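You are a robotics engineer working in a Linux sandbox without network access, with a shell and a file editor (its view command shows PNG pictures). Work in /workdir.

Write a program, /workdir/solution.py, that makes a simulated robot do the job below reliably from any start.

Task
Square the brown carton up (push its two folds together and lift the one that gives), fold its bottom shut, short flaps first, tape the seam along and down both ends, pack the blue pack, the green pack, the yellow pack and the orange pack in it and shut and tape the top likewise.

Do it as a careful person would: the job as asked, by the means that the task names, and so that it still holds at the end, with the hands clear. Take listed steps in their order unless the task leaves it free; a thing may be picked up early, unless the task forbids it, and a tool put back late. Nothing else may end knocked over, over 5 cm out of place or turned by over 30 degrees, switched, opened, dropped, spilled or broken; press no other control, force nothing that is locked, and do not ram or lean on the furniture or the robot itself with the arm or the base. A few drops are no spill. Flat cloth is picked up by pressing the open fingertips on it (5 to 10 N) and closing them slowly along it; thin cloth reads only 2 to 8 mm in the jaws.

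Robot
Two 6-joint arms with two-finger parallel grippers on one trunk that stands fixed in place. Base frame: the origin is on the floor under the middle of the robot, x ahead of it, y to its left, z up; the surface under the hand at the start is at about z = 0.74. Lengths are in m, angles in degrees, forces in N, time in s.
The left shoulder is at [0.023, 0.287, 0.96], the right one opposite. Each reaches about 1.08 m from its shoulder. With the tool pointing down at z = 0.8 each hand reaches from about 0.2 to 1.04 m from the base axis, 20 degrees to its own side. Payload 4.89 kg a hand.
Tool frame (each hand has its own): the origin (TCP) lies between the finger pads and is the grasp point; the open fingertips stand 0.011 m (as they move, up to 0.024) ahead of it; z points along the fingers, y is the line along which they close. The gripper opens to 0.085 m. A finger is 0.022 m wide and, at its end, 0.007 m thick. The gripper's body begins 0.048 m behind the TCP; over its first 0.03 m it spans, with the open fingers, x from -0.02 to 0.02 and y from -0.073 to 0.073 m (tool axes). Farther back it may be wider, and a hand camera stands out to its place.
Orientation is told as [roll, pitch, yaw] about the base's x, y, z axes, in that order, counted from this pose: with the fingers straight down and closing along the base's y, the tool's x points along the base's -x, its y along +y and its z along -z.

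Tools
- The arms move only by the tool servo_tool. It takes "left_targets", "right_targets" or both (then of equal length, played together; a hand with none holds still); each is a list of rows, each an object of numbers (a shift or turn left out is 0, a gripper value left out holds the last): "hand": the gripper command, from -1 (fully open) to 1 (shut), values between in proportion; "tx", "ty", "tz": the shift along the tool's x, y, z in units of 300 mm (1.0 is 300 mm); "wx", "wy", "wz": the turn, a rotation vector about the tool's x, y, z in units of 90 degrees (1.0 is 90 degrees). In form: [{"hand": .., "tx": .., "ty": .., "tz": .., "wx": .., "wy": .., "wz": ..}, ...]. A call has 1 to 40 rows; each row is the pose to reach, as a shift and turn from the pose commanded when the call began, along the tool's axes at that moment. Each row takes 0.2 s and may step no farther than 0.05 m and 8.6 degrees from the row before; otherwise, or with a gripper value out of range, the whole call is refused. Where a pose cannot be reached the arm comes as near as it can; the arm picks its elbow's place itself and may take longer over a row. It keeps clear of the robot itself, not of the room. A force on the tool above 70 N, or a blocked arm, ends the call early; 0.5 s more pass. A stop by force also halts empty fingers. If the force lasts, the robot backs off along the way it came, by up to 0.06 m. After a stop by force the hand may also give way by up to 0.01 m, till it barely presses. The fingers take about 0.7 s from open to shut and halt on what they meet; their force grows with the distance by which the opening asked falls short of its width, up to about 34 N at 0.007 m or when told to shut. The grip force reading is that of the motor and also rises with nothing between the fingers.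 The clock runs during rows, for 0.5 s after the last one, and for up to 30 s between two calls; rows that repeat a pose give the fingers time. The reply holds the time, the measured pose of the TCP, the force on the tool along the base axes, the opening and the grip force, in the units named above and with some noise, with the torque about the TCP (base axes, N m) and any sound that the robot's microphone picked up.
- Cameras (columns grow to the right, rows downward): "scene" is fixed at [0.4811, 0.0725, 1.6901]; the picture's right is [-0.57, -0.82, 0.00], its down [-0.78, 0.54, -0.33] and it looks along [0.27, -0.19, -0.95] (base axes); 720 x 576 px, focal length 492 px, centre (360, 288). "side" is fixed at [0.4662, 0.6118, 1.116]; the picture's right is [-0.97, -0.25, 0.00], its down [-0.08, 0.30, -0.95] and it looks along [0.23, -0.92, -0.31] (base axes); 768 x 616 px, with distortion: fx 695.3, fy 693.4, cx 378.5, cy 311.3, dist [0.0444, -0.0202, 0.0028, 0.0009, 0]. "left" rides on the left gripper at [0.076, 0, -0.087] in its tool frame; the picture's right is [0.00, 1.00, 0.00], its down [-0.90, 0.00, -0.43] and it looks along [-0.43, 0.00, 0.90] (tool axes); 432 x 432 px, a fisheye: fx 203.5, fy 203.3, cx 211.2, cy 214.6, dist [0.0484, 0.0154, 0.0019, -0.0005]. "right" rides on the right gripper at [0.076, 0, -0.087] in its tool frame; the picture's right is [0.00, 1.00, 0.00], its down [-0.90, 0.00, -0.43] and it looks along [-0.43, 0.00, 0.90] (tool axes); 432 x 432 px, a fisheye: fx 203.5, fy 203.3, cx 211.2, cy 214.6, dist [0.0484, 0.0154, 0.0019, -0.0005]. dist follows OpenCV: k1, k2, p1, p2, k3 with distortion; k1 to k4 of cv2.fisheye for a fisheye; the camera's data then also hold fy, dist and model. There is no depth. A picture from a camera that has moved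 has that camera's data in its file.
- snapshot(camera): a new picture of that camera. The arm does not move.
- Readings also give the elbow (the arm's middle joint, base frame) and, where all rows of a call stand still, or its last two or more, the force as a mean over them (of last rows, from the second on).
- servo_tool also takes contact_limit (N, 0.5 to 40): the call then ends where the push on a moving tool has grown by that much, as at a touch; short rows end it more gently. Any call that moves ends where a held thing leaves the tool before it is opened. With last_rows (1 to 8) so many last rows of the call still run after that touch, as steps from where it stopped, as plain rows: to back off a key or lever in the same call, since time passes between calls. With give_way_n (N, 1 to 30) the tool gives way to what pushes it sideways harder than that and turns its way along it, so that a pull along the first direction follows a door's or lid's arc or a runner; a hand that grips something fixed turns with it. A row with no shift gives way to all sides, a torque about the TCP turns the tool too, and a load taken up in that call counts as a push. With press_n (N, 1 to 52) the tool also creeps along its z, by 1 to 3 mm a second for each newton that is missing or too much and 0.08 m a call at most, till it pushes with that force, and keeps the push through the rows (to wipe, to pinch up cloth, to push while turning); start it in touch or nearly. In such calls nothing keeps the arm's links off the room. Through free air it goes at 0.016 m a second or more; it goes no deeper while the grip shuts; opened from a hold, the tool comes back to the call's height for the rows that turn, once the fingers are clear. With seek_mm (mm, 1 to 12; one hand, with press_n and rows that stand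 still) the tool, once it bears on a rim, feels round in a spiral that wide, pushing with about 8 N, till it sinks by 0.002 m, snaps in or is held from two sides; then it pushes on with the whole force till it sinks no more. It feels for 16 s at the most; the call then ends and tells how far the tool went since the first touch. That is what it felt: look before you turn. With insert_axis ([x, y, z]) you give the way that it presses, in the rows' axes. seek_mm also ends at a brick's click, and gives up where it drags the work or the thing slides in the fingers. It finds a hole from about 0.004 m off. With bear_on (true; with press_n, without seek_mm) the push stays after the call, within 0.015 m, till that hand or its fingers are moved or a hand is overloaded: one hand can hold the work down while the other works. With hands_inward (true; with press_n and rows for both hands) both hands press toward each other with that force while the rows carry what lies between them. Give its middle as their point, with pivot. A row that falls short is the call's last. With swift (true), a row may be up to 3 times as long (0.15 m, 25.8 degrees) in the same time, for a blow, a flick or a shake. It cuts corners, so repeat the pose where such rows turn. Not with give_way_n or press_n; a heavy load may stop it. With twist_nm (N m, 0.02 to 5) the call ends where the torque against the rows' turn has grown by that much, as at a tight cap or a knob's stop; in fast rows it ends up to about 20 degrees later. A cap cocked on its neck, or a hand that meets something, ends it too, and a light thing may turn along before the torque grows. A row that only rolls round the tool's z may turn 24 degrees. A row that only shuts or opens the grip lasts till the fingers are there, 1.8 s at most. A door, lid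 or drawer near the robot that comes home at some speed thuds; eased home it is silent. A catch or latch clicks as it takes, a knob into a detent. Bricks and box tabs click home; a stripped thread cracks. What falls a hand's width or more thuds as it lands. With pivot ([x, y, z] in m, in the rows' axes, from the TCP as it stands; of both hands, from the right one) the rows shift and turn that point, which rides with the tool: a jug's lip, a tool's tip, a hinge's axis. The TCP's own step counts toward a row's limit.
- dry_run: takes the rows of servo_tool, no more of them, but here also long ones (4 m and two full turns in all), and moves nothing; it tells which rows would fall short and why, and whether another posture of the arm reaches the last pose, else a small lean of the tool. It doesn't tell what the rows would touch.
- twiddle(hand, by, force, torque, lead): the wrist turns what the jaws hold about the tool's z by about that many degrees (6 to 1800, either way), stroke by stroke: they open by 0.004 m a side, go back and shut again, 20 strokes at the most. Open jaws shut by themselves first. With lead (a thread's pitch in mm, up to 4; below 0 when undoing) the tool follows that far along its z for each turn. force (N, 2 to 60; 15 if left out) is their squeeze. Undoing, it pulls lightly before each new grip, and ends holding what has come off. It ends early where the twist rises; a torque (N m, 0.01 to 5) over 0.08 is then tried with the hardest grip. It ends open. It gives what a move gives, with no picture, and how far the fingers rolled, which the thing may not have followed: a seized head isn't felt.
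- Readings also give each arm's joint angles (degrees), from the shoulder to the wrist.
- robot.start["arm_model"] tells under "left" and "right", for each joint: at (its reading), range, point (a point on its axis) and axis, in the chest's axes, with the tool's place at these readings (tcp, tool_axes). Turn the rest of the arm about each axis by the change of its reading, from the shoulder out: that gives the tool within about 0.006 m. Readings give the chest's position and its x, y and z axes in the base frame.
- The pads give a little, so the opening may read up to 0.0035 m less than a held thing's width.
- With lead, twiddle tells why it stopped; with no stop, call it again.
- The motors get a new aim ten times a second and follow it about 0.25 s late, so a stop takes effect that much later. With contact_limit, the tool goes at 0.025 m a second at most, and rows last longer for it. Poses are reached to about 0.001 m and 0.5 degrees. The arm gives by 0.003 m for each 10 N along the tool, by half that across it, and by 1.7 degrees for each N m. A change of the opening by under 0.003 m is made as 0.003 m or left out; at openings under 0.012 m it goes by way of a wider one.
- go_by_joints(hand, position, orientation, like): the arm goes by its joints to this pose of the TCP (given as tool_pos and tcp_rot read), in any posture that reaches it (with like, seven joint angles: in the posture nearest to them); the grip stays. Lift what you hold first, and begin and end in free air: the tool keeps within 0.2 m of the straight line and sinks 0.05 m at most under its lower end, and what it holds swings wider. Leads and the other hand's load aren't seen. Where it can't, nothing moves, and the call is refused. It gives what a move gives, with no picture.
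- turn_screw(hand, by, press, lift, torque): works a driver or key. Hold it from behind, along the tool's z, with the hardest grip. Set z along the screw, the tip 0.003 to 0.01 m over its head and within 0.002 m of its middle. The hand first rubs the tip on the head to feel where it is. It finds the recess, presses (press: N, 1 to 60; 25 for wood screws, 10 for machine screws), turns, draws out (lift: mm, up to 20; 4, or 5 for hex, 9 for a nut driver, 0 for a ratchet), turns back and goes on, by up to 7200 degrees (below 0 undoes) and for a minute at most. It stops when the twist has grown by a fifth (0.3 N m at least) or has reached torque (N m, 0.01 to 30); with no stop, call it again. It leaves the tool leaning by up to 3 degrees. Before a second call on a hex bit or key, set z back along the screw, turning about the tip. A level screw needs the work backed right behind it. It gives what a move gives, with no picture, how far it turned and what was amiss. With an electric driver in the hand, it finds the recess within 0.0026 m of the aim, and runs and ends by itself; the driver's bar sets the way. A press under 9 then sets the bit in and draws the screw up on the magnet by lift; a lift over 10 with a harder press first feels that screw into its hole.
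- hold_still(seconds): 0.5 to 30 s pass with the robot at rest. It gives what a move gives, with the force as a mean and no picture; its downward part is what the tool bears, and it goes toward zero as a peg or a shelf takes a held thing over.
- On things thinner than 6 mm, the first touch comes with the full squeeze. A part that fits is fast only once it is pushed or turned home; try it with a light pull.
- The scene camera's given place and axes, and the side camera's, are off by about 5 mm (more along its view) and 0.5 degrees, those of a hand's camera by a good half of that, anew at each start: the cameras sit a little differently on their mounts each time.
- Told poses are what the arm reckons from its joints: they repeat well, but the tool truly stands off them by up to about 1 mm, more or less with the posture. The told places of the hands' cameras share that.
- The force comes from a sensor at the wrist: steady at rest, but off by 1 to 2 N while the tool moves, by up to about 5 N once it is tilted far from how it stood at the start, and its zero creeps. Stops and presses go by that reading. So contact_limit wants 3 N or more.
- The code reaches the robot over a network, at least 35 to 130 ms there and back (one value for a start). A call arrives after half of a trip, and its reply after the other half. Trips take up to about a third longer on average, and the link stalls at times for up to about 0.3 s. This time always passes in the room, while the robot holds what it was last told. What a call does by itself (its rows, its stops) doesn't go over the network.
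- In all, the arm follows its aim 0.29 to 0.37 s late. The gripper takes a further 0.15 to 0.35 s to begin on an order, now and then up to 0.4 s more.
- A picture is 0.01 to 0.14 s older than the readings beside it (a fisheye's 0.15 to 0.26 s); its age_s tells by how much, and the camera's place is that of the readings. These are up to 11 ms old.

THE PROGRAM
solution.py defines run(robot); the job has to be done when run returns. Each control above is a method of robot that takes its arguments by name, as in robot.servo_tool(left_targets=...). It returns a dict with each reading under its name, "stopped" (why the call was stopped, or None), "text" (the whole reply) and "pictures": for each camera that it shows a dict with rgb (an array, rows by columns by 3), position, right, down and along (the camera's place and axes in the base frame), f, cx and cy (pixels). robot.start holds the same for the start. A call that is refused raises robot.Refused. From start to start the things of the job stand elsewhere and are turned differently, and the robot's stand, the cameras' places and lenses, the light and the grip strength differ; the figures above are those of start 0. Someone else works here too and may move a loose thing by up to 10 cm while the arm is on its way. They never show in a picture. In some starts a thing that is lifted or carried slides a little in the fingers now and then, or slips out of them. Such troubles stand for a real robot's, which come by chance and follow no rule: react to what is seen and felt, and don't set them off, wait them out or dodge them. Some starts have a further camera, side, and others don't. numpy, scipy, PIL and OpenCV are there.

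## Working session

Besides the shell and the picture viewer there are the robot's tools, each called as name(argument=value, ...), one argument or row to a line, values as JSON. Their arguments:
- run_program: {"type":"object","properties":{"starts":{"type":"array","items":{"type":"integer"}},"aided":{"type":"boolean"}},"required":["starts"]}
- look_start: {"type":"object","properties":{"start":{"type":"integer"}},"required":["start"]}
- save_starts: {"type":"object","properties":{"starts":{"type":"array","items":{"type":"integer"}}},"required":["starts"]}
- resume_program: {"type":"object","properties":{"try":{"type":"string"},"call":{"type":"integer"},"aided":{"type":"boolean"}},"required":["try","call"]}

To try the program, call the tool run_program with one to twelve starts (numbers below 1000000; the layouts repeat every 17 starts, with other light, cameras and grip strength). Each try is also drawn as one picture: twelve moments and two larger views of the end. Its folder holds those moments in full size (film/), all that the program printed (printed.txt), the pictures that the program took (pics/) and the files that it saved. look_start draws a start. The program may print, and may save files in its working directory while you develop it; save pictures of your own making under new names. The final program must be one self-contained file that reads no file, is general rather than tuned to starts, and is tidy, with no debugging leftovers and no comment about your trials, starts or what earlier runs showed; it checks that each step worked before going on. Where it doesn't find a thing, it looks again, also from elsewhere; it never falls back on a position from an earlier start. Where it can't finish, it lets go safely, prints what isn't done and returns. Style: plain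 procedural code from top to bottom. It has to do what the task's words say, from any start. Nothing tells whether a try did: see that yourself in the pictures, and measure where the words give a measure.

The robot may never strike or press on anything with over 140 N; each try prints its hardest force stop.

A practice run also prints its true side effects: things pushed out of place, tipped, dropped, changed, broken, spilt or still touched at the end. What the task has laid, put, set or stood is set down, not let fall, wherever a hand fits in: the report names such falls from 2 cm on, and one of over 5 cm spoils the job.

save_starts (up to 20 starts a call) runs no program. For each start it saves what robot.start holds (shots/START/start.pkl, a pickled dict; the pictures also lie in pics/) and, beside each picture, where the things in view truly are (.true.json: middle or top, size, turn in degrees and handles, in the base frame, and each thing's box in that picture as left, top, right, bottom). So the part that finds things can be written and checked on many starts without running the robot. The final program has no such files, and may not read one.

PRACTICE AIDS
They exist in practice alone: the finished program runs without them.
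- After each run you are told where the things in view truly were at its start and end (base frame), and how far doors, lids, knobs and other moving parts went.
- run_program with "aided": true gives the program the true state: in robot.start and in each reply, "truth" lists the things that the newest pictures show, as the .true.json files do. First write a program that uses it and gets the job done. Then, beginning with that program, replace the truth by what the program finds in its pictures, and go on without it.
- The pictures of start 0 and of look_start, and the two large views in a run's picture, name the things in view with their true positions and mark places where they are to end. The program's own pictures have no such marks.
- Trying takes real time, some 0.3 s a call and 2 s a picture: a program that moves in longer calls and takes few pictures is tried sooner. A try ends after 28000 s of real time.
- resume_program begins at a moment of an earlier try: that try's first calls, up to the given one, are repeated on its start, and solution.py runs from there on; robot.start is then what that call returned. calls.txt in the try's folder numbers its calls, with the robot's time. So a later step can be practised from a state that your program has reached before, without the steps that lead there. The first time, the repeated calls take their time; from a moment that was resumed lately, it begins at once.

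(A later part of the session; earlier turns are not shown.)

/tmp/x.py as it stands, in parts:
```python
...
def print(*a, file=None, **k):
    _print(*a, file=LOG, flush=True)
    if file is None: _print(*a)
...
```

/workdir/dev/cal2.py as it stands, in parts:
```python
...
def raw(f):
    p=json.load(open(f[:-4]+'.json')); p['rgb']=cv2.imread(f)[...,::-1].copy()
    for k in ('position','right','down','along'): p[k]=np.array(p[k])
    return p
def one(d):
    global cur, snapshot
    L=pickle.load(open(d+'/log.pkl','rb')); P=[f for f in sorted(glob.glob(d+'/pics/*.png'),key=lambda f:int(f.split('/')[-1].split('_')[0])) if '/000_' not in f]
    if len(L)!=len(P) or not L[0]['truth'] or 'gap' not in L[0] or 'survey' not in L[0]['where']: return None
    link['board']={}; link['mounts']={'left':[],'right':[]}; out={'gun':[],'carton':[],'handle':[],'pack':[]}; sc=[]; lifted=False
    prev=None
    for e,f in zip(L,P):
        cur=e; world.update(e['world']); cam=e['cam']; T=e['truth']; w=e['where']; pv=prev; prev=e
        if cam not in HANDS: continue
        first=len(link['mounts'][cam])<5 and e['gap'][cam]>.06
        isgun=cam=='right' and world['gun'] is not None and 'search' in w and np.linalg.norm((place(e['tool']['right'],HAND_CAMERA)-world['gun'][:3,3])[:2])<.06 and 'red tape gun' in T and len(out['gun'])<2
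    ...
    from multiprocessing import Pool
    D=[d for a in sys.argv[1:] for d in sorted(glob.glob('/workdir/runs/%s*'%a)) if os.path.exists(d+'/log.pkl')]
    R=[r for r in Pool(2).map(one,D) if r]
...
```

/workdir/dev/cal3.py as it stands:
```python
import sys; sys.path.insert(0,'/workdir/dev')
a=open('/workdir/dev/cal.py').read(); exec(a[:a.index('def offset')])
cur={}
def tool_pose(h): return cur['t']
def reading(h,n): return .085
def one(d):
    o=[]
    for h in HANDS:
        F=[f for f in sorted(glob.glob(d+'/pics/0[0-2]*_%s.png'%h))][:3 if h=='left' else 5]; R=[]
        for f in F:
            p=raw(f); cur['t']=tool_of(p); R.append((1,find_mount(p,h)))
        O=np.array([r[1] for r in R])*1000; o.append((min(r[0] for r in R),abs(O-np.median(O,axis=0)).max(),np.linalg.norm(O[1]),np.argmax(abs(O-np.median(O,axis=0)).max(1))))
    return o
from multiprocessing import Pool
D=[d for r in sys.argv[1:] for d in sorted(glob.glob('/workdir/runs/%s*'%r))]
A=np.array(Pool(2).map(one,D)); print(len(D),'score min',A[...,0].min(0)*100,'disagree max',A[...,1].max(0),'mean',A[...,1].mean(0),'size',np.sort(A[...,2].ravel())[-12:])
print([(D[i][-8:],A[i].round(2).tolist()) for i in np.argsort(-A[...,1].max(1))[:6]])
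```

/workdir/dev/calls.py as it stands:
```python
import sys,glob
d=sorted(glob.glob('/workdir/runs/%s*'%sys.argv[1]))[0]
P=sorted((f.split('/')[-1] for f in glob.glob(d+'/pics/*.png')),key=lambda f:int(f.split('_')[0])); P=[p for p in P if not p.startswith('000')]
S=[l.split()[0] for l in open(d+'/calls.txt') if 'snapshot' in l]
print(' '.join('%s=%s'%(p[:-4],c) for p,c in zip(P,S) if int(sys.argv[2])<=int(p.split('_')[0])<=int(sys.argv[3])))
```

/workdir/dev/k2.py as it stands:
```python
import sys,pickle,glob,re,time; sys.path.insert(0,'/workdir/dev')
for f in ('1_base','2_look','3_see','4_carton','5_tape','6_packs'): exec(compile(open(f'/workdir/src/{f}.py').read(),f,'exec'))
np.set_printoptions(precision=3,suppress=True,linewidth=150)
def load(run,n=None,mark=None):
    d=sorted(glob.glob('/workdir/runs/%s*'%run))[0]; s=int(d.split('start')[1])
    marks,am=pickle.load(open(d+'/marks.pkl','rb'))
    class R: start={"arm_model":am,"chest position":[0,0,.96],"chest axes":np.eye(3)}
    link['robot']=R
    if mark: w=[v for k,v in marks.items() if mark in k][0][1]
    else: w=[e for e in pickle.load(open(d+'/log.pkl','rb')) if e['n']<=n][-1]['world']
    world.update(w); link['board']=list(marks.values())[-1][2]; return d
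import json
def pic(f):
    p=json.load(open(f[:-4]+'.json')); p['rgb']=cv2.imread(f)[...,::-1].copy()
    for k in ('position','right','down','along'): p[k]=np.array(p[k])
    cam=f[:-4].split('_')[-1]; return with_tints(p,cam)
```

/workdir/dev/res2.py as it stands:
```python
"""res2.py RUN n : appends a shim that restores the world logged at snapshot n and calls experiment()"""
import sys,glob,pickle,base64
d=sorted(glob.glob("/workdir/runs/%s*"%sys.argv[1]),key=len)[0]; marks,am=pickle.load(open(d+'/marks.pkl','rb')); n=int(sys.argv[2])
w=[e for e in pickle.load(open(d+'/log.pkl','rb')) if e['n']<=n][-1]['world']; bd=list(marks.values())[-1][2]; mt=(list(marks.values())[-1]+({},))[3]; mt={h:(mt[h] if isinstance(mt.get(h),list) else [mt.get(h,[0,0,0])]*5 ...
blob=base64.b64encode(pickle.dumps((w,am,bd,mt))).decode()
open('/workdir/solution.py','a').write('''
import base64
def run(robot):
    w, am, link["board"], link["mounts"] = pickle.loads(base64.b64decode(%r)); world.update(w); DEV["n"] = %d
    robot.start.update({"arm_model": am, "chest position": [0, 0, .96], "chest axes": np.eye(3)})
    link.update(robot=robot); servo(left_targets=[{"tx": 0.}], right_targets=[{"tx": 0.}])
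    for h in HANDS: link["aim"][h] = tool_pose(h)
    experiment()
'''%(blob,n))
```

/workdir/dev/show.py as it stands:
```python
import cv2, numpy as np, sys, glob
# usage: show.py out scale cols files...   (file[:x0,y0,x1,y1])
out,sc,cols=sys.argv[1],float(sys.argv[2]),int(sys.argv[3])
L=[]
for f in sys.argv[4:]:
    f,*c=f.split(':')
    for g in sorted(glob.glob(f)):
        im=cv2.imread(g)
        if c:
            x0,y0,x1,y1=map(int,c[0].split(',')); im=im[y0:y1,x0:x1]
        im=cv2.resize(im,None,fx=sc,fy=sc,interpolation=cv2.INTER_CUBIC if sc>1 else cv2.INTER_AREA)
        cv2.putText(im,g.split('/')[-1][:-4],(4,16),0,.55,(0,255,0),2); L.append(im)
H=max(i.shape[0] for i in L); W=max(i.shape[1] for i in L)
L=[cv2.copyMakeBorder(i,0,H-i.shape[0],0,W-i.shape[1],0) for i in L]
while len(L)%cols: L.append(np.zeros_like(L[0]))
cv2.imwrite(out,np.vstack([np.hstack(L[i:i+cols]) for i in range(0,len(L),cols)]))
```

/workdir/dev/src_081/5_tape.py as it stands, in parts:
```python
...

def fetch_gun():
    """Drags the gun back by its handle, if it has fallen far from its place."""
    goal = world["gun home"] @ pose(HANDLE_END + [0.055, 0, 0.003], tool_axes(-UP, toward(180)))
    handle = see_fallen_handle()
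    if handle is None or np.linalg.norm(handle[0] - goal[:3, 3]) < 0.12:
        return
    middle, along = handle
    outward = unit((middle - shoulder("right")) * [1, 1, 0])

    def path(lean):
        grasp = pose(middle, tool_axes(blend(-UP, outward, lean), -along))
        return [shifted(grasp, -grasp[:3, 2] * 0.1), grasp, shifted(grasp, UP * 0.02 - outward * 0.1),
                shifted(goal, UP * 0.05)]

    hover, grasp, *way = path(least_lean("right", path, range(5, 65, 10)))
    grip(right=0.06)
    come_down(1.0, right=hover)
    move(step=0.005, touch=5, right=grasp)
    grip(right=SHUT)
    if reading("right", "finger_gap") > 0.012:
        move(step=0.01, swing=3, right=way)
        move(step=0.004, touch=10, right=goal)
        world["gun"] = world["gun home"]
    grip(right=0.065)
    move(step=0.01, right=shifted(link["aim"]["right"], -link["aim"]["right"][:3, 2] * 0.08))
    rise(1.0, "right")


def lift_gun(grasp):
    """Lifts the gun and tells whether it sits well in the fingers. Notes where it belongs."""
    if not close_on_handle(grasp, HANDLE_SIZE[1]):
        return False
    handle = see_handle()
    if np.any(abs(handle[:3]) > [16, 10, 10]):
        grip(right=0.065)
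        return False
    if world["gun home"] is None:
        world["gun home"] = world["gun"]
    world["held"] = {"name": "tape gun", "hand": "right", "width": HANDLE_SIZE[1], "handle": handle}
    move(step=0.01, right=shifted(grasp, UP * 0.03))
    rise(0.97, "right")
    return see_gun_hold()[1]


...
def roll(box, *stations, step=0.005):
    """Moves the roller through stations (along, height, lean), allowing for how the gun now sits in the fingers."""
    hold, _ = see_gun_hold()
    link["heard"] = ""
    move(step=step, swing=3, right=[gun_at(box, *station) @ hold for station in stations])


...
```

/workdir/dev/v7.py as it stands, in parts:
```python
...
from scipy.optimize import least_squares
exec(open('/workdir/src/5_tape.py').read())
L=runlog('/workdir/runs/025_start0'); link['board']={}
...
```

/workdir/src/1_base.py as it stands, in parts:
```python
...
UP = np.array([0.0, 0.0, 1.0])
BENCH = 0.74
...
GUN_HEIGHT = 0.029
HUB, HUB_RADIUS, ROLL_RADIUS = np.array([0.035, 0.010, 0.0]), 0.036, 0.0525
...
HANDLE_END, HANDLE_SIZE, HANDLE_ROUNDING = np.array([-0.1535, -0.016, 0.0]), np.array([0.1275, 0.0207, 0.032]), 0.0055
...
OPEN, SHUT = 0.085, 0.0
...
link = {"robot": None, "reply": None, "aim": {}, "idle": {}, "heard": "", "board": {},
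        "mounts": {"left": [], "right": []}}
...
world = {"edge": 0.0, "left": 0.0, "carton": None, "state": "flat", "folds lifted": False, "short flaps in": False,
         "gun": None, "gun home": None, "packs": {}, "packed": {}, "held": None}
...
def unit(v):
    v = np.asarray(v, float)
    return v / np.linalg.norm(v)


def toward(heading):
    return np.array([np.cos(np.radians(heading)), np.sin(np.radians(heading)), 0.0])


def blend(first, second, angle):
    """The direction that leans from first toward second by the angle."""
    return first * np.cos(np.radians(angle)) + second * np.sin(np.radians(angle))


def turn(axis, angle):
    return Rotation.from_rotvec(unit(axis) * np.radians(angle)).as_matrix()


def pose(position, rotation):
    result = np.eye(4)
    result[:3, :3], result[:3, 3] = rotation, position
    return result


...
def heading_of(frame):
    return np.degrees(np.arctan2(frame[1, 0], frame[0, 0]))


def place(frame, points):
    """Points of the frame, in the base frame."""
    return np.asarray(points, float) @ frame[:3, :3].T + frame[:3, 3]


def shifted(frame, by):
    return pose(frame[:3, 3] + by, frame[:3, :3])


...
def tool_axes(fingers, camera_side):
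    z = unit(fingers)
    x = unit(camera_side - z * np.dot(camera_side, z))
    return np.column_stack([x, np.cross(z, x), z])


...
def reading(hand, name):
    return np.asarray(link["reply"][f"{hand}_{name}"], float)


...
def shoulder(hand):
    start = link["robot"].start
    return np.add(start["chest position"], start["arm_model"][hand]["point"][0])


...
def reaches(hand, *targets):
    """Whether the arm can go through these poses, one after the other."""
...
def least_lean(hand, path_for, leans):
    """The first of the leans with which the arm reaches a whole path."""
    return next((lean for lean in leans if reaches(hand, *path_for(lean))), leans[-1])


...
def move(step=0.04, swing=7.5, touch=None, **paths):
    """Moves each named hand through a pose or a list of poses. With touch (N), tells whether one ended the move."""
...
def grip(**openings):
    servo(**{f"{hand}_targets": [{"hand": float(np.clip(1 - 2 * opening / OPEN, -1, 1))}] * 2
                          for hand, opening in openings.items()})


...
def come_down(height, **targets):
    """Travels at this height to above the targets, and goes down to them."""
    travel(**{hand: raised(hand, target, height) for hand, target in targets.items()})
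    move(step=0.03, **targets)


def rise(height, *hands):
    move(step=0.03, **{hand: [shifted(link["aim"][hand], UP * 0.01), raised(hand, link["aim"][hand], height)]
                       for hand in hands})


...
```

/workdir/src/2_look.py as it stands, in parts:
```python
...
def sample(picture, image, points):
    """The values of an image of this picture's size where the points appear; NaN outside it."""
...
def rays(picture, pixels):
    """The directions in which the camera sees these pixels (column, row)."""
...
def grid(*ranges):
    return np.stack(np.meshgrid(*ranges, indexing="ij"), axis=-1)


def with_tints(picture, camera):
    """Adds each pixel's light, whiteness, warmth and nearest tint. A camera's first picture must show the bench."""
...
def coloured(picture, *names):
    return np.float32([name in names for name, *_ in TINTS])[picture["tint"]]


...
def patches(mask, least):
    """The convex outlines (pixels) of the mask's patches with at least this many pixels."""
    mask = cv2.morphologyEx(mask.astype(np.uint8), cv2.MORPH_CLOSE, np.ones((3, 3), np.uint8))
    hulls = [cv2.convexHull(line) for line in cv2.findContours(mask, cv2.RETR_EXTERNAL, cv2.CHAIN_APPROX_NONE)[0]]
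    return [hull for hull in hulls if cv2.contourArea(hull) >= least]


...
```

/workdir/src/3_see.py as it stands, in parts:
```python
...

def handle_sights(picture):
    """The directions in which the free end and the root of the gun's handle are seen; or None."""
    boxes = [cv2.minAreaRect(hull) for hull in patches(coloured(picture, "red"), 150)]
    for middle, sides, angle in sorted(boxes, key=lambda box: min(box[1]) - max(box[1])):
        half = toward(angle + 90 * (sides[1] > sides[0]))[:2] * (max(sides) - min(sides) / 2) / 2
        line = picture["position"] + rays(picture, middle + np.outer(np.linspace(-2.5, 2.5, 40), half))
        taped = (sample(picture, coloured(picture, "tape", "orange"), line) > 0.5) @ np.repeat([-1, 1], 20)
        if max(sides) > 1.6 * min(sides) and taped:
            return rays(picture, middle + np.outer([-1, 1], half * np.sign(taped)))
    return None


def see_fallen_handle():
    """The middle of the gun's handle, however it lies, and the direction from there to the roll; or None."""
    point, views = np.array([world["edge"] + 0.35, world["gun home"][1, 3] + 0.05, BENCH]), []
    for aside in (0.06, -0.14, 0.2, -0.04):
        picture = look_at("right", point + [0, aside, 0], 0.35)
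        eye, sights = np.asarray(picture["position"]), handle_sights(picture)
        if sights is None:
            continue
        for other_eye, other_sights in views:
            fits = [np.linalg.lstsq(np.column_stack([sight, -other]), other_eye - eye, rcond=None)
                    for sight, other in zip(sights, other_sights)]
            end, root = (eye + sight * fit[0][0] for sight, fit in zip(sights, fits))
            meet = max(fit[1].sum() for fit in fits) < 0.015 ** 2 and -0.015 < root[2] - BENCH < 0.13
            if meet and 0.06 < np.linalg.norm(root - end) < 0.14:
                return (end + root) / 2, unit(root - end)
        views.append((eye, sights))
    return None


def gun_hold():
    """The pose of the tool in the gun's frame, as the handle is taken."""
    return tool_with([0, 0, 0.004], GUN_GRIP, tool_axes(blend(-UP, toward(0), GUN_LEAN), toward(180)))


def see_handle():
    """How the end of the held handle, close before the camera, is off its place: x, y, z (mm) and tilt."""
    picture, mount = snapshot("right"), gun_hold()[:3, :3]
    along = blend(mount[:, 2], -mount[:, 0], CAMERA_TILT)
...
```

```bash
cd /workdir; cat dev/x11.py dev/x12.py dev/last.sh; for r in 079_start2 079_start5; do cat runs/$r/printed.txt | head -5; python3 dev/calls.py $r 175 215; done; python3 - <<'EOF'
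import pickle
for r in ('079_start2','079_start5'):
    L=pickle.load(open('runs/%s/log.pkl'%r,'rb'))
    G=[(e['n'],e['truth']['red tape gun']) for e in L if 'red tape gun' in e['truth']]
    print(G[0]); print(G[-1]); print(L[-1]['world']['edge'], [e['n'] for e in L if 'fallen' in e['where']][:6])
EOF
```

```text
# DEV: from a fallen gun: fetch it, pick it up, put it back
def see_fallen_handle(raw=see_fallen_handle):
    r = raw(); t = DEV["truth"].get("red tape gun"); _print("handle", r, t and (t["centre"], t["yaw"], t["tilt"], t.get("handles"))); return r
def experiment():
    world["held"] = None
    try:
        take_gun(); _print("TAKEN"); return_gun(); _print("RETURNED")
    except Trouble as e: _print("FAILED", e)
# DEV: lets the gun fall once at the far end (bottom or top phase) and goes on with the whole job
def see_fallen_handle(raw=see_fallen_handle):
    r = raw(); note("fallen handle", r); return r
def lay_strip(box, raw=lay_strip):
    share = (abs(link["robot"].start["left_tool_pos"][1]) * 7919.3) % 1
    top = (share * 10) % 1 > 0.4
    if DEV.get("dropped") or top != (box[2, 3] < 0.83): return raw(box)
    DEV["dropped"] = True
    bear("left", 18)
    travel(right=gun_at(box, 0.16, 0.1, 0) @ gun_hold())
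    roll(box, (0.16 - 0.02 * share, 0.1 - 0.094 * share, 0), step=0.02)
    world["held"] = None
    grip(right=0.034); link["robot"].hold_still(seconds=2); DEV["n"] += 1; grip(right=SHUT)
    print("dropped (top %s) at share %.2f, call %d" % (top, share, DEV["n"]))
    raise Slip("the tape gun has slipped out of the fingers")
#!/bin/bash
# last.sh [from]: compact right-hand log of the newest run + its last 8 right pictures
R=$(ls -d /workdir/runs/* | sort | tail -1); sed -e 's/| l \[[^r]*r \[/| [/' $R/moves.txt | cut -c1-190 | head -${1:-30}
python3 /workdir/dev/show.py /tmp/a.png 0.8 4 $(ls $R/pics/*_right.png | tail -8)
dropped (top False) at share 0.61, call 109
Trying to shut and tape its bottom: the tape gun has slipped out of the fingers.
Trying to shut and tape its bottom: the tape gun is not to be seen.
Trying to shut and tape its bottom: the tape gun is not to be seen.
Trying to shut and tape its bottom: the tape gun is not to be seen.
176_right=145 189_right=157 191_right=159 194_scene=161 196_right=163 198_right=165 200_right=167 206_right=172
dropped (top False) at share 0.00, call 105
Trying to shut and tape its bottom: the tape gun has slipped out of the fingers.
Trying to shut and tape its bottom: the tape gun is not to be seen.
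Trying to shut and tape its bottom: the tape gun is not to be seen.
Trying to shut and tape its bottom: the tape gun is not to be seen.
175_right=143 178_right=145 180_right=147 182_right=149 184_scene=151 186_right=153 188_right=155 190_right=157 197_right=163
(7, {'name': 'red tape gun', 'centre': [0.778, -0.44, 0.769], 'size': [0.307, 0.125, 0.058], 'yaw': 32.0, 'tilt': 0, 'foot_top_z': [0.74, 0.798], 'handles': [[0.708, -0.504, 0.769]]})
(446, {'name': 'red tape gun', 'centre': [0.6, -0.559, 0.767], 'size': [0.307, 0.125, 0.058], 'yaw': -147.0, 'tilt': 176, 'foot_top_z': [0.727, 0.808], 'handles': [[0.688, -0.523, 0.761]]})
0.5560000000000002 [143, 145, 197, 199, 201, 203]
(9, {'name': 'red tape gun', 'centre': [0.91, -0.545, 0.769], 'size': [0.307, 0.125, 0.058], 'yaw': -3.0, 'tilt': 0, 'foot_top_z': [0.74, 0.798], 'handles': [[0.816, -0.558, 0.769]]})
(454, {'name': 'red tape gun', 'centre': [1.016, -0.503, 0.767], 'size': [0.307, 0.125, 0.058], 'yaw': 123.0, 'tilt': 176, 'foot_top_z': [0.727, 0.808], 'handles': [[1.052, -0.591, 0.761]]})
0.6020000000000002 [139, 141, 143, 145, 192, 194]
```

```bash
cd /workdir; python3 dev/calls.py 079_start2 130 190; python3 dev/calls.py 079_start5 130 180; grep -n "fallen handle" runs/079_start[25]/moves.txt | cut -c1-200 | head -8; python3 dev/show.py /tmp/a.png 1.2 3 runs/079_start2/pics/{176,189,191}_right.png:40,20,400,300 runs/079_start5/pics/{175,178,180}_right.png:40,20,400,300
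```

```text
131_right=105 142_right=115 171_right=141 173_right=143 176_right=145 189_right=157
140_right=111 169_right=137 171_right=139 173_right=141 175_right=143 178_right=145 180_right=147
runs/079_start2/moves.txt:160:   >> 145 fallen handle (array([ 1.0378, -0.4933,  0.7646]), array([ 0.9899, -0.1344,  0.0463]))
runs/079_start2/moves.txt:218:   >> 203 fallen handle (array([ 0.7041, -0.5144,  0.7578]), array([ 0.839 ,  0.5421, -0.0475]))
runs/079_start2/moves.txt:268:   >> 251 fallen handle (array([ 0.7064, -0.512 ,  0.7618]), array([ 0.8104,  0.5641, -0.1582]))
runs/079_start2/moves.txt:319:   >> 302 fallen handle (array([ 0.7035, -0.5159,  0.7548]), array([ 0.8398,  0.5396, -0.0596]))
runs/079_start2/moves.txt:371:   >> 354 fallen handle (array([ 0.7027, -0.5154,  0.7568]), array([0.8335, 0.5503, 0.0491]))
runs/079_start5/moves.txt:158:   >> 145 fallen handle None
runs/079_start5/moves.txt:211:   >> 198 fallen handle (array([ 0.9289, -0.4992,  0.9577]), array([-0.6223,  0.0745,  0.7792]))
runs/079_start5/moves.txt:272:   >> 259 fallen handle None
```

View /tmp/a.png

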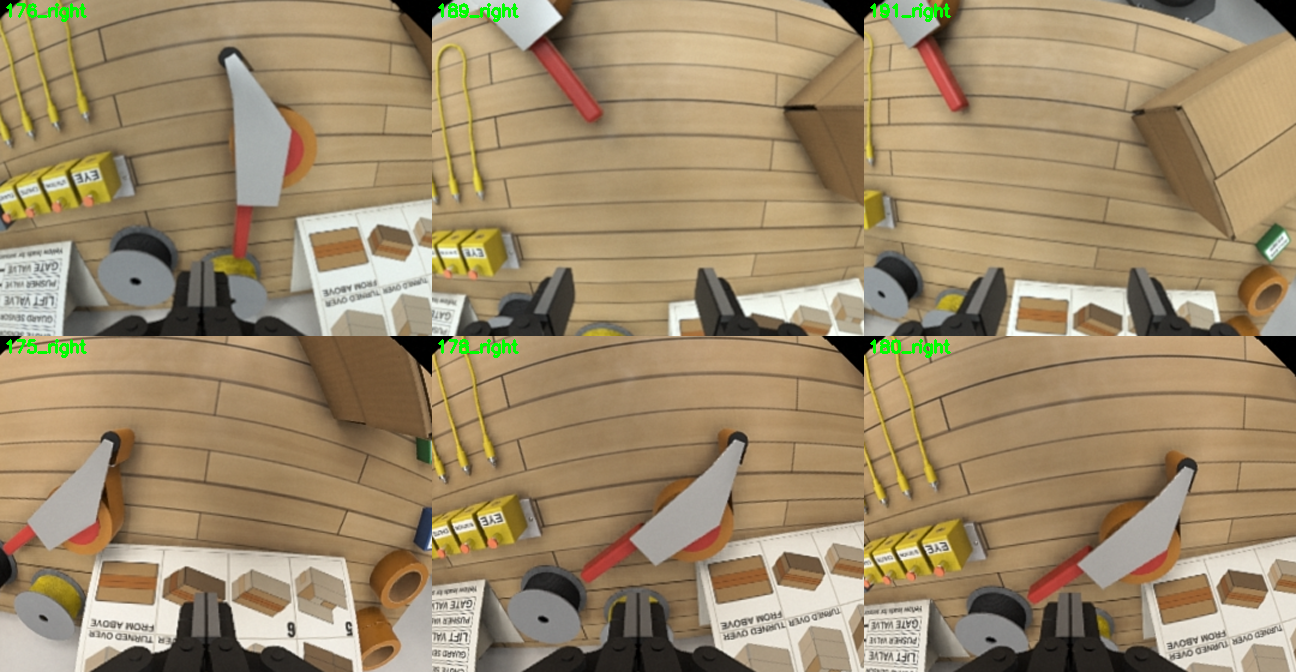

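```bash
cd /workdir; python3 - <<'EOF'
p='src/3_see.py'; s=open(p).read()
a=s.index('def handle_sights'); b=s.index('def gun_hold')
s=s[:a]+'''def handle_sights(picture):
    """The directions in which the free end and the root of the gun's handle are seen; or None."""
    boxes = [cv2.minAreaRect(hull) for hull in patches(coloured(picture, "red"), 150)]
    for middle, sides, angle in sorted(boxes, key=lambda box: min(box[1]) - max(box[1])):
        axes = turn(UP, angle + 90 * (sides[1] > sides[0]))[:2, :2].T * (max(sides) - min(sides) / 2) / 2
        around = picture["position"] + rays(picture, middle + grid(*[np.linspace(-r, r, 30) for r in (4, 1.3)]) @ axes)
        taped = np.mean((sample(picture, coloured(picture, "tape", "orange"), around) > 0.5) * np.repeat([-1, 1], 450))
        if max(sides) > 1.6 * min(sides) and abs(taped) > 0.01:
            return rays(picture, middle + np.outer([-1, 1], axes[0] * np.sign(taped)))
    return None


def plate_shown(picture, root, along):
    """How much of the gun beyond the root of its handle is covered by the grey side plate."""
    frame = pose([*root[:2], BENCH + 2 * GUN_HEIGHT], tool_axes(UP, along))
    points = place(frame, grid(np.linspace(0.02, 0.08, 10), np.linspace(-0.03, 0.03, 10), [0]))
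    return np.mean(sample(picture, coloured(picture, "grey"), points) > 0.5)


def see_fallen_handle():
    """The middle of the gun's handle, the direction from there to the roll, and whether it is upside down; or None."""
    point, views = np.array([world["edge"] + 0.35, world["gun home"][1, 3] + 0.05, BENCH]), []
    for aside in (0.06, -0.14, 0.2, -0.04):
        picture = look_at("right", point + [0, aside, 0], 0.35)
        eye, sights = np.asarray(picture["position"]), handle_sights(picture)
        if sights is None:
            continue
        for other_eye, other_sights in views:
            fits = [np.linalg.lstsq(np.column_stack([sight, -other]), other_eye - eye, rcond=None)
                    for sight, other in zip(sights, other_sights)]
            end, root = (eye + sight * fit[0][0] for sight, fit in zip(sights, fits))
            meet = max(fit[1].sum() for fit in fits) < 0.015 ** 2 and -0.015 < root[2] - BENCH < 0.13
            if meet and 0.06 < np.linalg.norm(root - end) < 0.14:
                return (end + root) / 2, unit(root - end), plate_shown(picture, root, root - end) > 0.35
        views.append((eye, sights))
    return None


'''+s[b:]
open(p,'w').write(s)
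EOF
cat > dev/fh.py <<'EOF'
import sys,os,re
a=open('/workdir/dev/cal2.py').read(); exec(a[:a.index('def one')])
np.set_printoptions(precision=2,suppress=True,linewidth=170)
_ps=plate_shown
def plate_shown(*a):
    global PS; PS=_ps(*a); return PS
for d in [d for a in sys.argv[1:] for d in sorted(glob.glob('/workdir/runs/%s*'%a)) if os.path.exists(d+'/log.pkl')]:
    L=pickle.load(open(d+'/log.pkl','rb')); P=[f for f in sorted(glob.glob(d+'/pics/*.png'),key=lambda f:int(f.split('/')[-1].split('_')[0])) if '/000_' not in f]
    if len(L)!=len(P) or not os.path.exists(d+'/marks.pkl'): continue
    link['board']=list(pickle.load(open(d+'/marks.pkl','rb'))[0].values())[-1][2]; G=[]; last=-9; seen=[]
    for i,(e,f) in enumerate(zip(L,P)):
        if 'see_fallen' in e['where']:
            if i!=last+1: G.append([])
            G[-1].append((e,f)); last=i
    for g in G:
        T=[e['truth']['red tape gun'] for e,f in g if 'red tape gun' in e['truth']]
        if not T or T[0]['centre'] in seen: continue
        t=T[0]; seen.append(t['centre']); world.update(g[0][0]['world']); it=iter(g); PS=None
        def look_at(*a): return with_tints(raw(next(it)[1]),'right')
        try: r=see_fallen_handle()
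        except StopIteration: r=None
        h=np.array(t['handles'][0]); dr=unit(np.array(t['centre'])-h)
        print(d[-11:],g[0][0]['n'],len(g),'tilt',t['tilt'],h,r and ('err',((r[0]-h)*1000).round(),'dir %.2f'%(r[1]@dr),'plate %.2f'%PS))
EOF
awk 'length>120' src/*.py; python3 dev/fh.py 07[2-9] 08
```

```text
079_start12 398 4 tilt 36 [ 0.93 -0.53  1.  ] None
079_start12 453 4 tilt 63 [ 0.93 -0.53  0.99] None
079_start13 971 3 tilt 90 [ 0.75 -0.08  0.77] ('err', array([  1., -12.,  13.]), 'dir 0.98', 'plate 0.05')
079_start16 421 4 tilt 61 [ 0.99 -0.41  0.96] None
079_start16 540 4 tilt 130 [ 0.92 -0.41  0.94] None
079_start16 603 2 tilt 90 [ 0.88 -0.37  0.77] ('err', array([-7., -6., -3.]), 'dir 0.98', 'plate 0.00')
079_start16 633 3 tilt 29 [ 0.79 -0.55  0.77] ('err', array([ 25., -11.,   5.]), 'dir 0.97', 'plate 0.00')
82_start147 160 4 tilt 0 [ 0.72 -0.63  0.77] ('err', array([-2.,  4., 17.]), 'dir 0.97', 'plate 0.01')
82_start147 235 4 tilt 0 [ 0.73 -0.63  0.77] ('err', array([-4.,  4., 18.]), 'dir 0.98', 'plate 0.02')
82_start147 313 4 tilt 0 [ 0.73 -0.63  0.77] ('err', array([-5.,  2., 14.]), 'dir 0.98', 'plate 0.02')
82_start147 390 4 tilt 0 [ 0.73 -0.63  0.77] ('err', array([-3.,  5., 19.]), 'dir 0.98', 'plate 0.02')
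82_start147 468 3 tilt 0 [ 0.73 -0.63  0.77] ('err', array([13.,  7., 12.]), 'dir 0.99', 'plate 0.00')
83_start146 207 4 tilt 90 [ 0.8  -0.6   0.77] None
83_start146 230 4 tilt 3 [ 0.8  -0.6   0.77] None
83_start146 690 2 tilt 0 [ 1.23 -0.67  0.77] ('err', array([  7.,  -1., -18.]), 'dir 0.90', 'plate 0.00')
```

```bash
cd /workdir; python3 - <<'EOF'
s=open('dev/fh.py').read()
s=s.replace("if len(L)!=len(P) or not os.path.exists(d+'/marks.pkl'): continue","if not os.path.exists(d+'/marks.pkl'): continue\n    P=P[len(P)-len(L):]")
s=s.replace("T=[e['truth']['red tape gun'] for e,f in g if 'red tape gun' in e['truth']]","T=[e['truth']['red tape gun'] for e in L if 'red tape gun' in e['truth'] and e['n']>=g[0][0]['n']]")
s=s.replace("if not T or T[0]['centre'] in seen: continue","if not T or len(seen)>2: continue")
s=s.replace("h,r and ('err',((r[0]-h)*1000).round(),","h,r and (r[0],r[1],")
open('dev/fh.py','w').write(s)
EOF
python3 dev/fh.py 07[2-9] 083 | cut -c1-170; grep -h "fallen handle" runs/079_start1[26]/moves.txt runs/083_start146/moves.txt | cut -c1-120
```

```text
079_start12 398 4 tilt 36 [ 0.93 -0.53  1.  ] None
079_start12 453 4 tilt 63 [ 0.93 -0.53  0.99] None
079_start12 508 4 tilt 176 [ 0.85 -0.53  0.76] (array([ 0.85, -0.53,  0.77]), array([-0.98, -0.17, -0.03]), 'dir 0.98', 'plate 0.77')
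079_start13 441 3 tilt 90 [ 0.75 -0.08  0.77] (array([ 0.75, -0.1 ,  0.79]), array([ 0.52, -0.8 ,  0.3 ]), 'dir 0.99', 'plate 0.10')
079_start13 472 3 tilt 90 [ 0.75 -0.08  0.77] (array([ 0.75, -0.1 ,  0.79]), array([ 0.48, -0.8 ,  0.36]), 'dir 0.98', 'plate 0.05')
079_start13 497 3 tilt 90 [ 0.75 -0.08  0.77] (array([ 0.75, -0.09,  0.78]), array([ 0.47, -0.8 ,  0.37]), 'dir 0.98', 'plate 0.05')
079_start16 421 4 tilt 61 [ 0.99 -0.41  0.96] None
079_start16 540 4 tilt 130 [ 0.92 -0.41  0.94] None
079_start16 603 2 tilt 90 [ 0.88 -0.37  0.77] (array([ 0.87, -0.38,  0.77]), array([-0.15, -0.92,  0.36]), 'dir 0.98', 'plate 0.00')
/079_start2 143 2 tilt 176 [ 0.69 -0.52  0.76] None
/079_start2 197 4 tilt 176 [ 0.69 -0.52  0.76] None
/079_start2 249 2 tilt 176 [ 0.69 -0.52  0.76] None
/079_start5 139 4 tilt 176 [ 1.05 -0.59  0.76] (array([ 1.05, -0.59,  0.76]), array([-0.55,  0.84,  0.03]), 'dir 0.98', 'plate 0.82')
/079_start5 192 4 tilt 176 [ 1.05 -0.59  0.76] (array([ 1.05, -0.59,  0.76]), array([-0.55,  0.84,  0.03]), 'dir 0.98', 'plate 0.84')
/079_start5 253 4 tilt 176 [ 1.05 -0.59  0.76] (array([ 1.05, -0.59,  0.77]), array([-0.53,  0.85, -0.01]), 'dir 0.98', 'plate 0.84')
/079_start8 151 2 tilt 0 [ 0.7  -0.54  0.77] (array([ 1.04, -0.45,  0.77]), array([-0.29,  0.96,  0.  ]), 'dir 0.27', 'plate 0.09')
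83_start146 207 4 tilt 90 [ 0.8  -0.6   0.77] None
83_start146 230 4 tilt 3 [ 0.8  -0.6   0.77] None
83_start146 491 2 tilt 0 [ 1.23 -0.67  0.77] (array([ 1.24, -0.68,  0.75]), array([-0.24,  0.96, -0.18]), 'dir 0.91', 'plate 0.00')
   >> 404 fallen handle None
   >> 459 fallen handle None
   >> 514 fallen handle None
   >> 569 fallen handle None
   >> 625 fallen handle None
   >> 427 fallen handle None
   >> 546 fallen handle None
   >> 605 fallen handle (array([ 0.8716, -0.3777,  0.7694]), array([-0.1506, -0.9217,  0.3574]))
   >> 637 fallen handle (array([ 0.8113, -0.5595,  0.778 ]), array([ 0.9251, -0.3463,  0.1559]))
```

```bash
cd /workdir; cat > dev/fh2.py <<'EOF'
import sys,os,re
a=open('/workdir/dev/cal2.py').read(); exec(a[:a.index('def one')])
d=sorted(glob.glob('/workdir/runs/%s*'%sys.argv[1]))[0]; link['board']=list(pickle.load(open(d+'/marks.pkl','rb'))[0].values())[-1][2]; out=[]
L=pickle.load(open(d+'/log.pkl','rb')); P=[f for f in sorted(glob.glob(d+'/pics/*.png'),key=lambda f:int(f.split('/')[-1].split('_')[0])) if '/000_' not in f]
for e,f in [(e,f) for e,f in zip(L,P[len(P)-len(L):]) if 'fallen' in e['where']][:int(sys.argv[2])]:
    picture=with_tints(raw(f),'right'); im=cv2.imread(f); im[coloured(picture,'tape','orange')>0]=(0,255,0)
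    for middle,sides,angle in [cv2.minAreaRect(hull) for hull in patches(coloured(picture, "red"), 150)]:
        axes = turn(UP, angle + 90 * (sides[1] > sides[0]))[:2, :2].T * (max(sides) - min(sides) / 2) / 2
        around = picture["position"] + rays(picture, middle + grid(*[np.linspace(-r, r, 30) for r in (4, 1.3)]) @ axes)
        t=(sample(picture, coloured(picture, "tape", "orange"), around) > 0.5).reshape(2,-1).mean(1)/2
        print(f[-13:],np.round(middle),np.round(sides),t*100); cv2.polylines(im,[cv2.boxPoints((middle,sides,angle)).astype(np.int32)],True,(255,0,0),1)
    out.append(im[:300])
cv2.imwrite('/tmp/a.png',np.vstack([np.hstack(out[i:i+3]) for i in range(0,len(out),3)]))
EOF
python3 dev/fh2.py 079_start2 6
```

```text
173_right.png [124. 209.] [38. 11.] [2.6 2.3]
173_right.png [151. 150.] [13. 37.] [24.2 10.3]
176_right.png [242. 212.] [12. 42.] [1.9 1.6]
176_right.png [286. 147.] [12. 37.] [10.9  6.3]
233_right.png [100.  18.] [49. 18.] [0.7 1.9]
235_right.png [209.  14.] [51. 17.] [0.9 1.8]
239_right.png [150.  17.] [55. 16.] [0.2 1. ]
```

View /tmp/a.png

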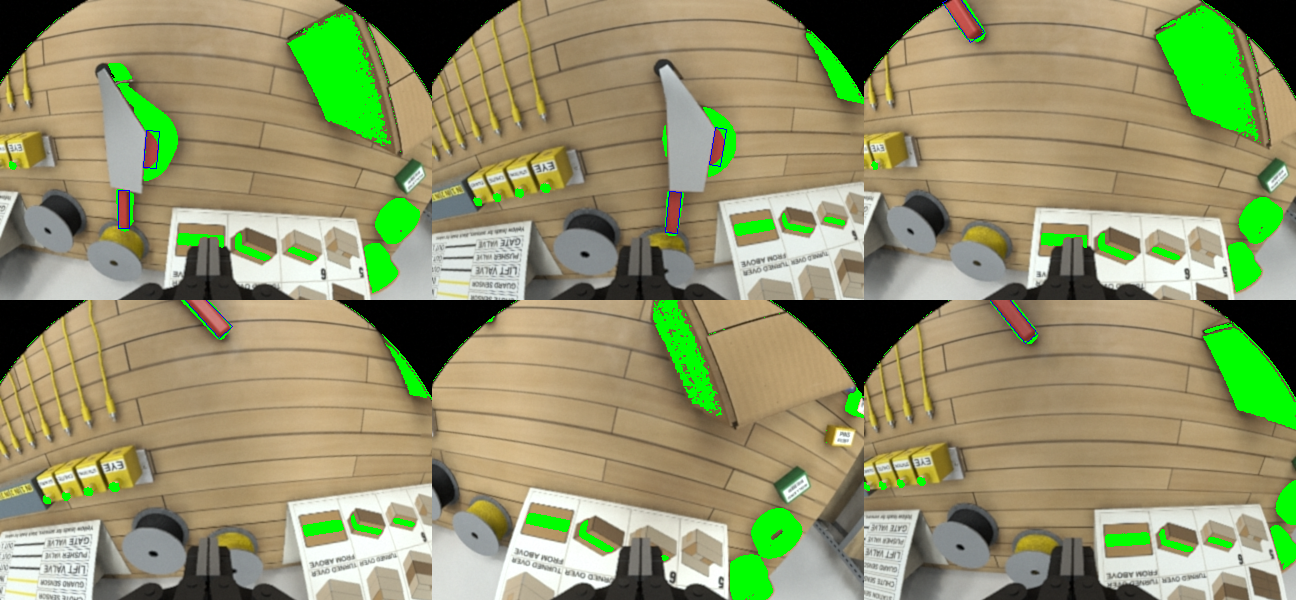

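```bash
cd /workdir; python3 - <<'EOF'
p='src/3_see.py'; s=open(p).read()
a=s.index('def handle_sights'); b=s.index('def plate_shown')
s=s[:a]+'''def handle_sights(picture):
    """The directions in which the free end of the gun's handle and its root, next to the roll, are seen; or None."""
    def lead(middle, axes, width, *tints):
        beyond = grid(np.linspace(1.4, 4, 15), np.linspace(-width, width, 15)) @ axes
        ahead, behind = (picture["position"] + rays(picture, middle + way * beyond) for way in (1, -1))
        shares = [np.mean(sample(picture, coloured(picture, *tints), points) > 0.5) for points in (ahead, behind)]
        return np.sign(shares[0] - shares[1]) * (max(shares) > 0.02)

    boxes = [cv2.minAreaRect(hull) for hull in patches(coloured(picture, "red"), 150)]
    for middle, sides, angle in sorted(boxes, key=lambda box: min(box[1]) - max(box[1])):
        axes = turn(UP, angle + 90 * (sides[1] > sides[0]))[:2, :2].T * (max(sides) - min(sides) / 2) / 2
        way = lead(middle, axes, 1.6, "red") or lead(middle, axes, 0.1, "tape", "orange")
        if max(sides) > 1.6 * min(sides) and way:
            return rays(picture, middle + np.outer([-way, way], axes[0]))
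    return None


'''+s[b:]
s=s.replace('''    point, views = np.array([world["edge"] + 0.35, world["gun home"][1, 3] + 0.05, BENCH]), []
    for aside in (0.06, -0.14, 0.2, -0.04):
        picture = look_at("right", point + [0, aside, 0], 0.35)
''','''    views = []
    for back, aside in ((0.35, 0.11), (0.35, -0.09), (0.12, -0.05), (0.12, 0.13), (0.35, 0.25), (0.3, 0.01)):
        picture = look_at("right", np.array([world["edge"] + back, world["gun home"][1, 3] + aside, BENCH]), 0.35)
''')
open(p,'w').write(s)
p='src/5_tape.py'; s=open(p).read()
a=s.index('def fetch_gun'); b=s.index('def lift_gun')
s=s[:a]+'''def righting_path(swing):
    """The poses that roll an upside-down gun, held from above near its place, onto the edge of its roll."""
    frame = world["gun home"] @ pose(HUB, turn(UP, swing))
    upright = frame @ pose([-0.13, 0.01, 0.02], tool_axes(-UP, toward(180)))
    return [upright, pose(upright[:3, 3] + UP * 0.025, turn(frame[:3, 0], 75) @ upright[:3, :3])]


def fetch_gun():
    """Drags a fallen gun back by its handle if it lies far from its place, and onto its edge if it is upside down."""
    goal = world["gun home"] @ pose(HANDLE_END + [0.055, 0, 0.003], tool_axes(-UP, toward(180)))
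    middle, along, upside_down = see_fallen_handle() or (goal[:3, 3], None, False)
    if np.linalg.norm(middle - goal[:3, 3]) < 0.12 and not upside_down:
        return
    outward = unit((middle - shoulder("right")) * [1, 1, 0])

    def path(lean):
        grasp = pose(middle, tool_axes(blend(-UP, outward, lean), -along))
        return [shifted(grasp, -grasp[:3, 2] * 0.1), grasp, shifted(grasp, UP * 0.02 - outward * 0.1),
                shifted(goal, UP * 0.05)]

    hover, grasp, *way = path(least_lean("right", path, range(5, 65, 10)))
    grip(right=0.06)
    come_down(1.0, right=hover)
    move(step=0.005, touch=5, right=grasp)
    grip(right=SHUT)
    if reading("right", "finger_gap") > 0.012:
        move(step=0.01, swing=3, right=way)
        if upside_down:
            swings = np.arange(0, -70, -15) - heading_of(world["gun home"])
            move(step=0.005, swing=4, right=righting_path(least_lean("right", righting_path, swings)))
        else:
            move(step=0.004, touch=10, right=goal)
        world["gun"] = world["gun home"]
    grip(right=0.055)
    move(step=0.01, right=shifted(link["aim"]["right"], -link["aim"]["right"][:3, 2] * 0.08))
    rise(1.0, "right")


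'''+s[b:]
open(p,'w').write(s)
s=open('dev/fh.py').read()
s=s.replace("def look_at(*a): return","def look_at(*a):\n            return"); open('dev/fh.py','w').write(s)
EOF
awk 'length>120' src/*.py; python3 dev/fh.py 07[2-9] 083 | cut -c1-170
cat > dev/k9.py <<'EOF'
exec(open('/workdir/dev/k2.py').read())
for r in ('079_start2','079_start5','083_start146','083_start147','062_start7','079_start13','079_start16','079_start8','079_start12','072_start0','072_start1','072_start14','072_start3','072_start9'):
    load(r,60); world['gun home']=world['gun']; h=heading_of(world['gun'])
    print(r,world['gun'][:2,3],round(h),[int(reaches('right',*righting_path(s-h))) for s in range(15,-100,-15)],[int(reaches('right',shifted(righting_path(s-h)[1],-righting_path(s-h)[1][:3,2]*.08))) for s in range(15,-100,-15)])
print(righting_path(-h))
EOF
python3 dev/k9.py
```

```text
079_start12 398 4 tilt 36 [ 0.93 -0.53  1.  ] None
079_start12 453 4 tilt 63 [ 0.93 -0.53  0.99] None
079_start12 508 4 tilt 176 [ 0.85 -0.53  0.76] (array([ 0.85, -0.53,  0.76]), array([-0.99, -0.16, -0.01]), 'dir 0.98', 'plate 0.76')
079_start13 441 3 tilt 90 [ 0.75 -0.08  0.77] (array([ 0.75, -0.1 ,  0.79]), array([ 0.52, -0.8 ,  0.3 ]), 'dir 0.99', 'plate 0.10')
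079_start13 472 3 tilt 90 [ 0.75 -0.08  0.77] (array([ 0.75, -0.1 ,  0.79]), array([ 0.48, -0.8 ,  0.36]), 'dir 0.98', 'plate 0.05')
079_start13 497 3 tilt 90 [ 0.75 -0.08  0.77] (array([ 0.75, -0.09,  0.78]), array([ 0.47, -0.8 ,  0.37]), 'dir 0.98', 'plate 0.05')
079_start16 421 4 tilt 61 [ 0.99 -0.41  0.96] None
079_start16 540 4 tilt 130 [ 0.92 -0.41  0.94] None
079_start16 603 2 tilt 90 [ 0.88 -0.37  0.77] (array([ 0.87, -0.38,  0.77]), array([-0.15, -0.92,  0.36]), 'dir 0.98', 'plate 0.00')
/079_start2 143 2 tilt 176 [ 0.69 -0.52  0.76] None
/079_start2 197 4 tilt 176 [ 0.69 -0.52  0.76] None
/079_start2 249 2 tilt 176 [ 0.69 -0.52  0.76] None
/079_start5 139 4 tilt 176 [ 1.05 -0.59  0.76] None
/079_start5 192 4 tilt 176 [ 1.05 -0.59  0.76] None
/079_start5 253 4 tilt 176 [ 1.05 -0.59  0.76] None
/079_start8 151 2 tilt 0 [ 0.7  -0.54  0.77] (array([ 1.04, -0.45,  0.77]), array([-0.29,  0.96,  0.  ]), 'dir 0.27', 'plate 0.09')
83_start146 207 4 tilt 90 [ 0.8  -0.6   0.77] None
83_start146 230 4 tilt 3 [ 0.8  -0.6   0.77] None
83_start146 491 2 tilt 0 [ 1.23 -0.67  0.77] (array([ 1.24, -0.68,  0.75]), array([-0.24,  0.96, -0.18]), 'dir 0.91', 'plate 0.00')
079_start2 [ 0.779 -0.444] 33 [1, 1, 1, 1, 1, 1, 0, 0] [1, 1, 1, 1, 1, 1, 1, 1]
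079_start5 [ 0.909 -0.547] -2 [0, 1, 1, 1, 1, 0, 0, 0] [0, 0, 1, 1, 1, 1, 1, 1]
083_start146 [ 0.933 -0.642] -5 [0, 0, 1, 1, 1, 1, 0, 0] [0, 0, 1, 1, 1, 1, 1, 1]
083_start147 [ 0.813 -0.603] 9 [1, 1, 1, 1, 1, 0, 0, 0] [0, 1, 1, 1, 1, 1, 1, 1]
062_start7 [ 0.928 -0.537] 5 [0, 1, 1, 1, 1, 1, 0, 0] [0, 0, 1, 1, 1, 1, 1, 1]
079_start13 [ 0.762 -0.488] 11 [1, 1, 1, 1, 1, 1, 1, 0] [1, 1, 1, 1, 1, 1, 1, 1]
079_start16 [ 0.905 -0.508] -1 [0, 1, 1, 1, 1, 0, 0, 0] [0, 1, 1, 1, 1, 1, 1, 1]
079_start8 [ 0.782 -0.483] 23 [1, 1, 1, 1, 1, 1, 0, 0] [1, 1, 1, 1, 1, 1, 1, 1]
079_start12 [ 0.768 -0.635] -6 [1, 1, 1, 1, 1, 1, 1, 0] [0, 1, 1, 1, 1, 1, 1, 1]
072_start0 [ 0.766 -0.579] 5 [1, 1, 1, 1, 1, 1, 1, 0] [1, 1, 1, 1, 1, 1, 1, 1]
072_start1 [ 0.863 -0.533] 3 [1, 1, 1, 1, 1, 1, 1, 0] [0, 1, 1, 1, 1, 1, 1, 1]
072_start14 [ 0.819 -0.515] 10 [1, 1, 1, 1, 1, 1, 0, 0] [1, 1, 1, 1, 1, 1, 1, 1]
072_start3 [ 0.836 -0.416] 32 [1, 1, 1, 1, 1, 1, 0, 0] [1, 1, 1, 1, 1, 1, 1, 1]
072_start9 [ 0.703 -0.506] 27 [1, 1, 1, 1, 1, 1, 1, 0] [1, 1, 1, 1, 1, 1, 1, 1]
[array([[-1.   ,  0.   ,  0.   ,  0.599],
       [ 0.   ,  1.   ,  0.   , -0.472],
       [ 0.   ,  0.   , -1.   ,  0.789],
       [ 0.   ,  0.   ,  0.   ,  1.   ]]), array([[-1.   ,  0.   , -0.   ,  0.599],
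       [ 0.   ,  0.259,  0.966, -0.472],
       [ 0.   ,  0.966, -0.259,  0.814],
       [ 0.   ,  0.   ,  0.   ,  1.   ]])]
```

```bash
cd /workdir; python3 - <<'EOF'
p='src/3_see.py'; s=open(p).read()
s=s.replace("grid(np.linspace(1.4, 4, 15), np.linspace(-width, width, 15))","grid(np.linspace(1.4, 4.5, 20), np.linspace(-width, width, 30))").replace('lead(middle, axes, 1.6, "red")','lead(middle, axes, 3, "red")').replace("(max(shares) > 0.02)","(max(shares) > 0.01)")
open(p,'w').write(s)
p='src/5_tape.py'; s=open(p).read()
a=s.index('def righting_path'); b=s.index('def fetch_gun')
s=s[:a]+'''def roll_onto_edge(upright):
    """Rolls an upside-down gun, which the hand holds from above, onto the edge of its roll."""
    def path(swing):
        first = pose(upright[:3, 3] + UP * 0.02, turn(UP, swing) @ upright[:3, :3])
        last = pose(first[:3, 3] + UP * 0.025, turn(first[:3, 0], -75) @ first[:3, :3])
        return [first, last, shifted(last, -last[:3, 2] * 0.08)]

    move(step=0.005, swing=4, right=path(least_lean("right", path, range(0, -70, -10)))[:2])


'''+s[b:]
s=s.replace('''            swings = np.arange(0, -70, -15) - heading_of(world["gun home"])
            move(step=0.005, swing=4, right=righting_path(least_lean("right", righting_path, swings)))
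''','''            roll_onto_edge(goal)
''')
open(p,'w').write(s)
EOF
python3 dev/fh.py 07[2-9] 083 | cut -c1-170; bash dev/bv.sh dev/x11.py; python3 dev/res2.py 079_start5 137; ls -d runs/07[3-8]* | tr '\n' ' '
```

```text
079_start12 398 4 tilt 36 [ 0.93 -0.53  1.  ] None
079_start12 453 4 tilt 63 [ 0.93 -0.53  0.99] None
079_start12 508 4 tilt 176 [ 0.85 -0.53  0.76] (array([ 0.85, -0.53,  0.76]), array([-0.99, -0.16, -0.01]), 'dir 0.98', 'plate 0.76')
079_start13 441 3 tilt 90 [ 0.75 -0.08  0.77] (array([ 0.75, -0.1 ,  0.79]), array([ 0.52, -0.8 ,  0.3 ]), 'dir 0.99', 'plate 0.10')
079_start13 472 3 tilt 90 [ 0.75 -0.08  0.77] (array([ 0.75, -0.1 ,  0.79]), array([ 0.48, -0.8 ,  0.36]), 'dir 0.98', 'plate 0.05')
079_start13 497 3 tilt 90 [ 0.75 -0.08  0.77] (array([ 0.75, -0.09,  0.78]), array([ 0.47, -0.8 ,  0.37]), 'dir 0.98', 'plate 0.05')
079_start16 421 4 tilt 61 [ 0.99 -0.41  0.96] None
079_start16 540 4 tilt 130 [ 0.92 -0.41  0.94] None
079_start16 603 2 tilt 90 [ 0.88 -0.37  0.77] (array([ 0.87, -0.38,  0.77]), array([-0.15, -0.92,  0.36]), 'dir 0.98', 'plate 0.00')
/079_start2 143 2 tilt 176 [ 0.69 -0.52  0.76] (array([ 1.04, -0.49,  0.76]), array([-0.99,  0.13, -0.05]), 'dir 0.86', 'plate 0.69')
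/079_start2 197 4 tilt 176 [ 0.69 -0.52  0.76] None
/079_start2 249 2 tilt 176 [ 0.69 -0.52  0.76] None
/079_start5 139 4 tilt 176 [ 1.05 -0.59  0.76] (array([ 1.06, -0.6 ,  0.78]), array([-0.53,  0.84,  0.12]), 'dir 0.98', 'plate 0.71')
/079_start5 192 4 tilt 176 [ 1.05 -0.59  0.76] (array([ 1.06, -0.61,  0.77]), array([-0.55,  0.81,  0.18]), 'dir 0.97', 'plate 0.65')
/079_start5 253 4 tilt 176 [ 1.05 -0.59  0.76] (array([ 1.06, -0.6 ,  0.78]), array([-0.54,  0.83,  0.14]), 'dir 0.98', 'plate 0.70')
/079_start8 151 2 tilt 0 [ 0.7  -0.54  0.77] (array([ 1.04, -0.45,  0.77]), array([-0.29,  0.96,  0.  ]), 'dir 0.27', 'plate 0.09')
83_start146 207 4 tilt 90 [ 0.8  -0.6   0.77] None
83_start146 230 4 tilt 3 [ 0.8  -0.6   0.77] None
83_start146 491 2 tilt 0 [ 1.23 -0.67  0.77] (array([ 1.24, -0.68,  0.75]), array([-0.24,  0.96, -0.18]), 'dir 0.91', 'plate 0.00')
runs/073_start14 runs/074_start14 runs/075_start0 runs/076_start9 runs/077_start3 runs/078_start137 
```

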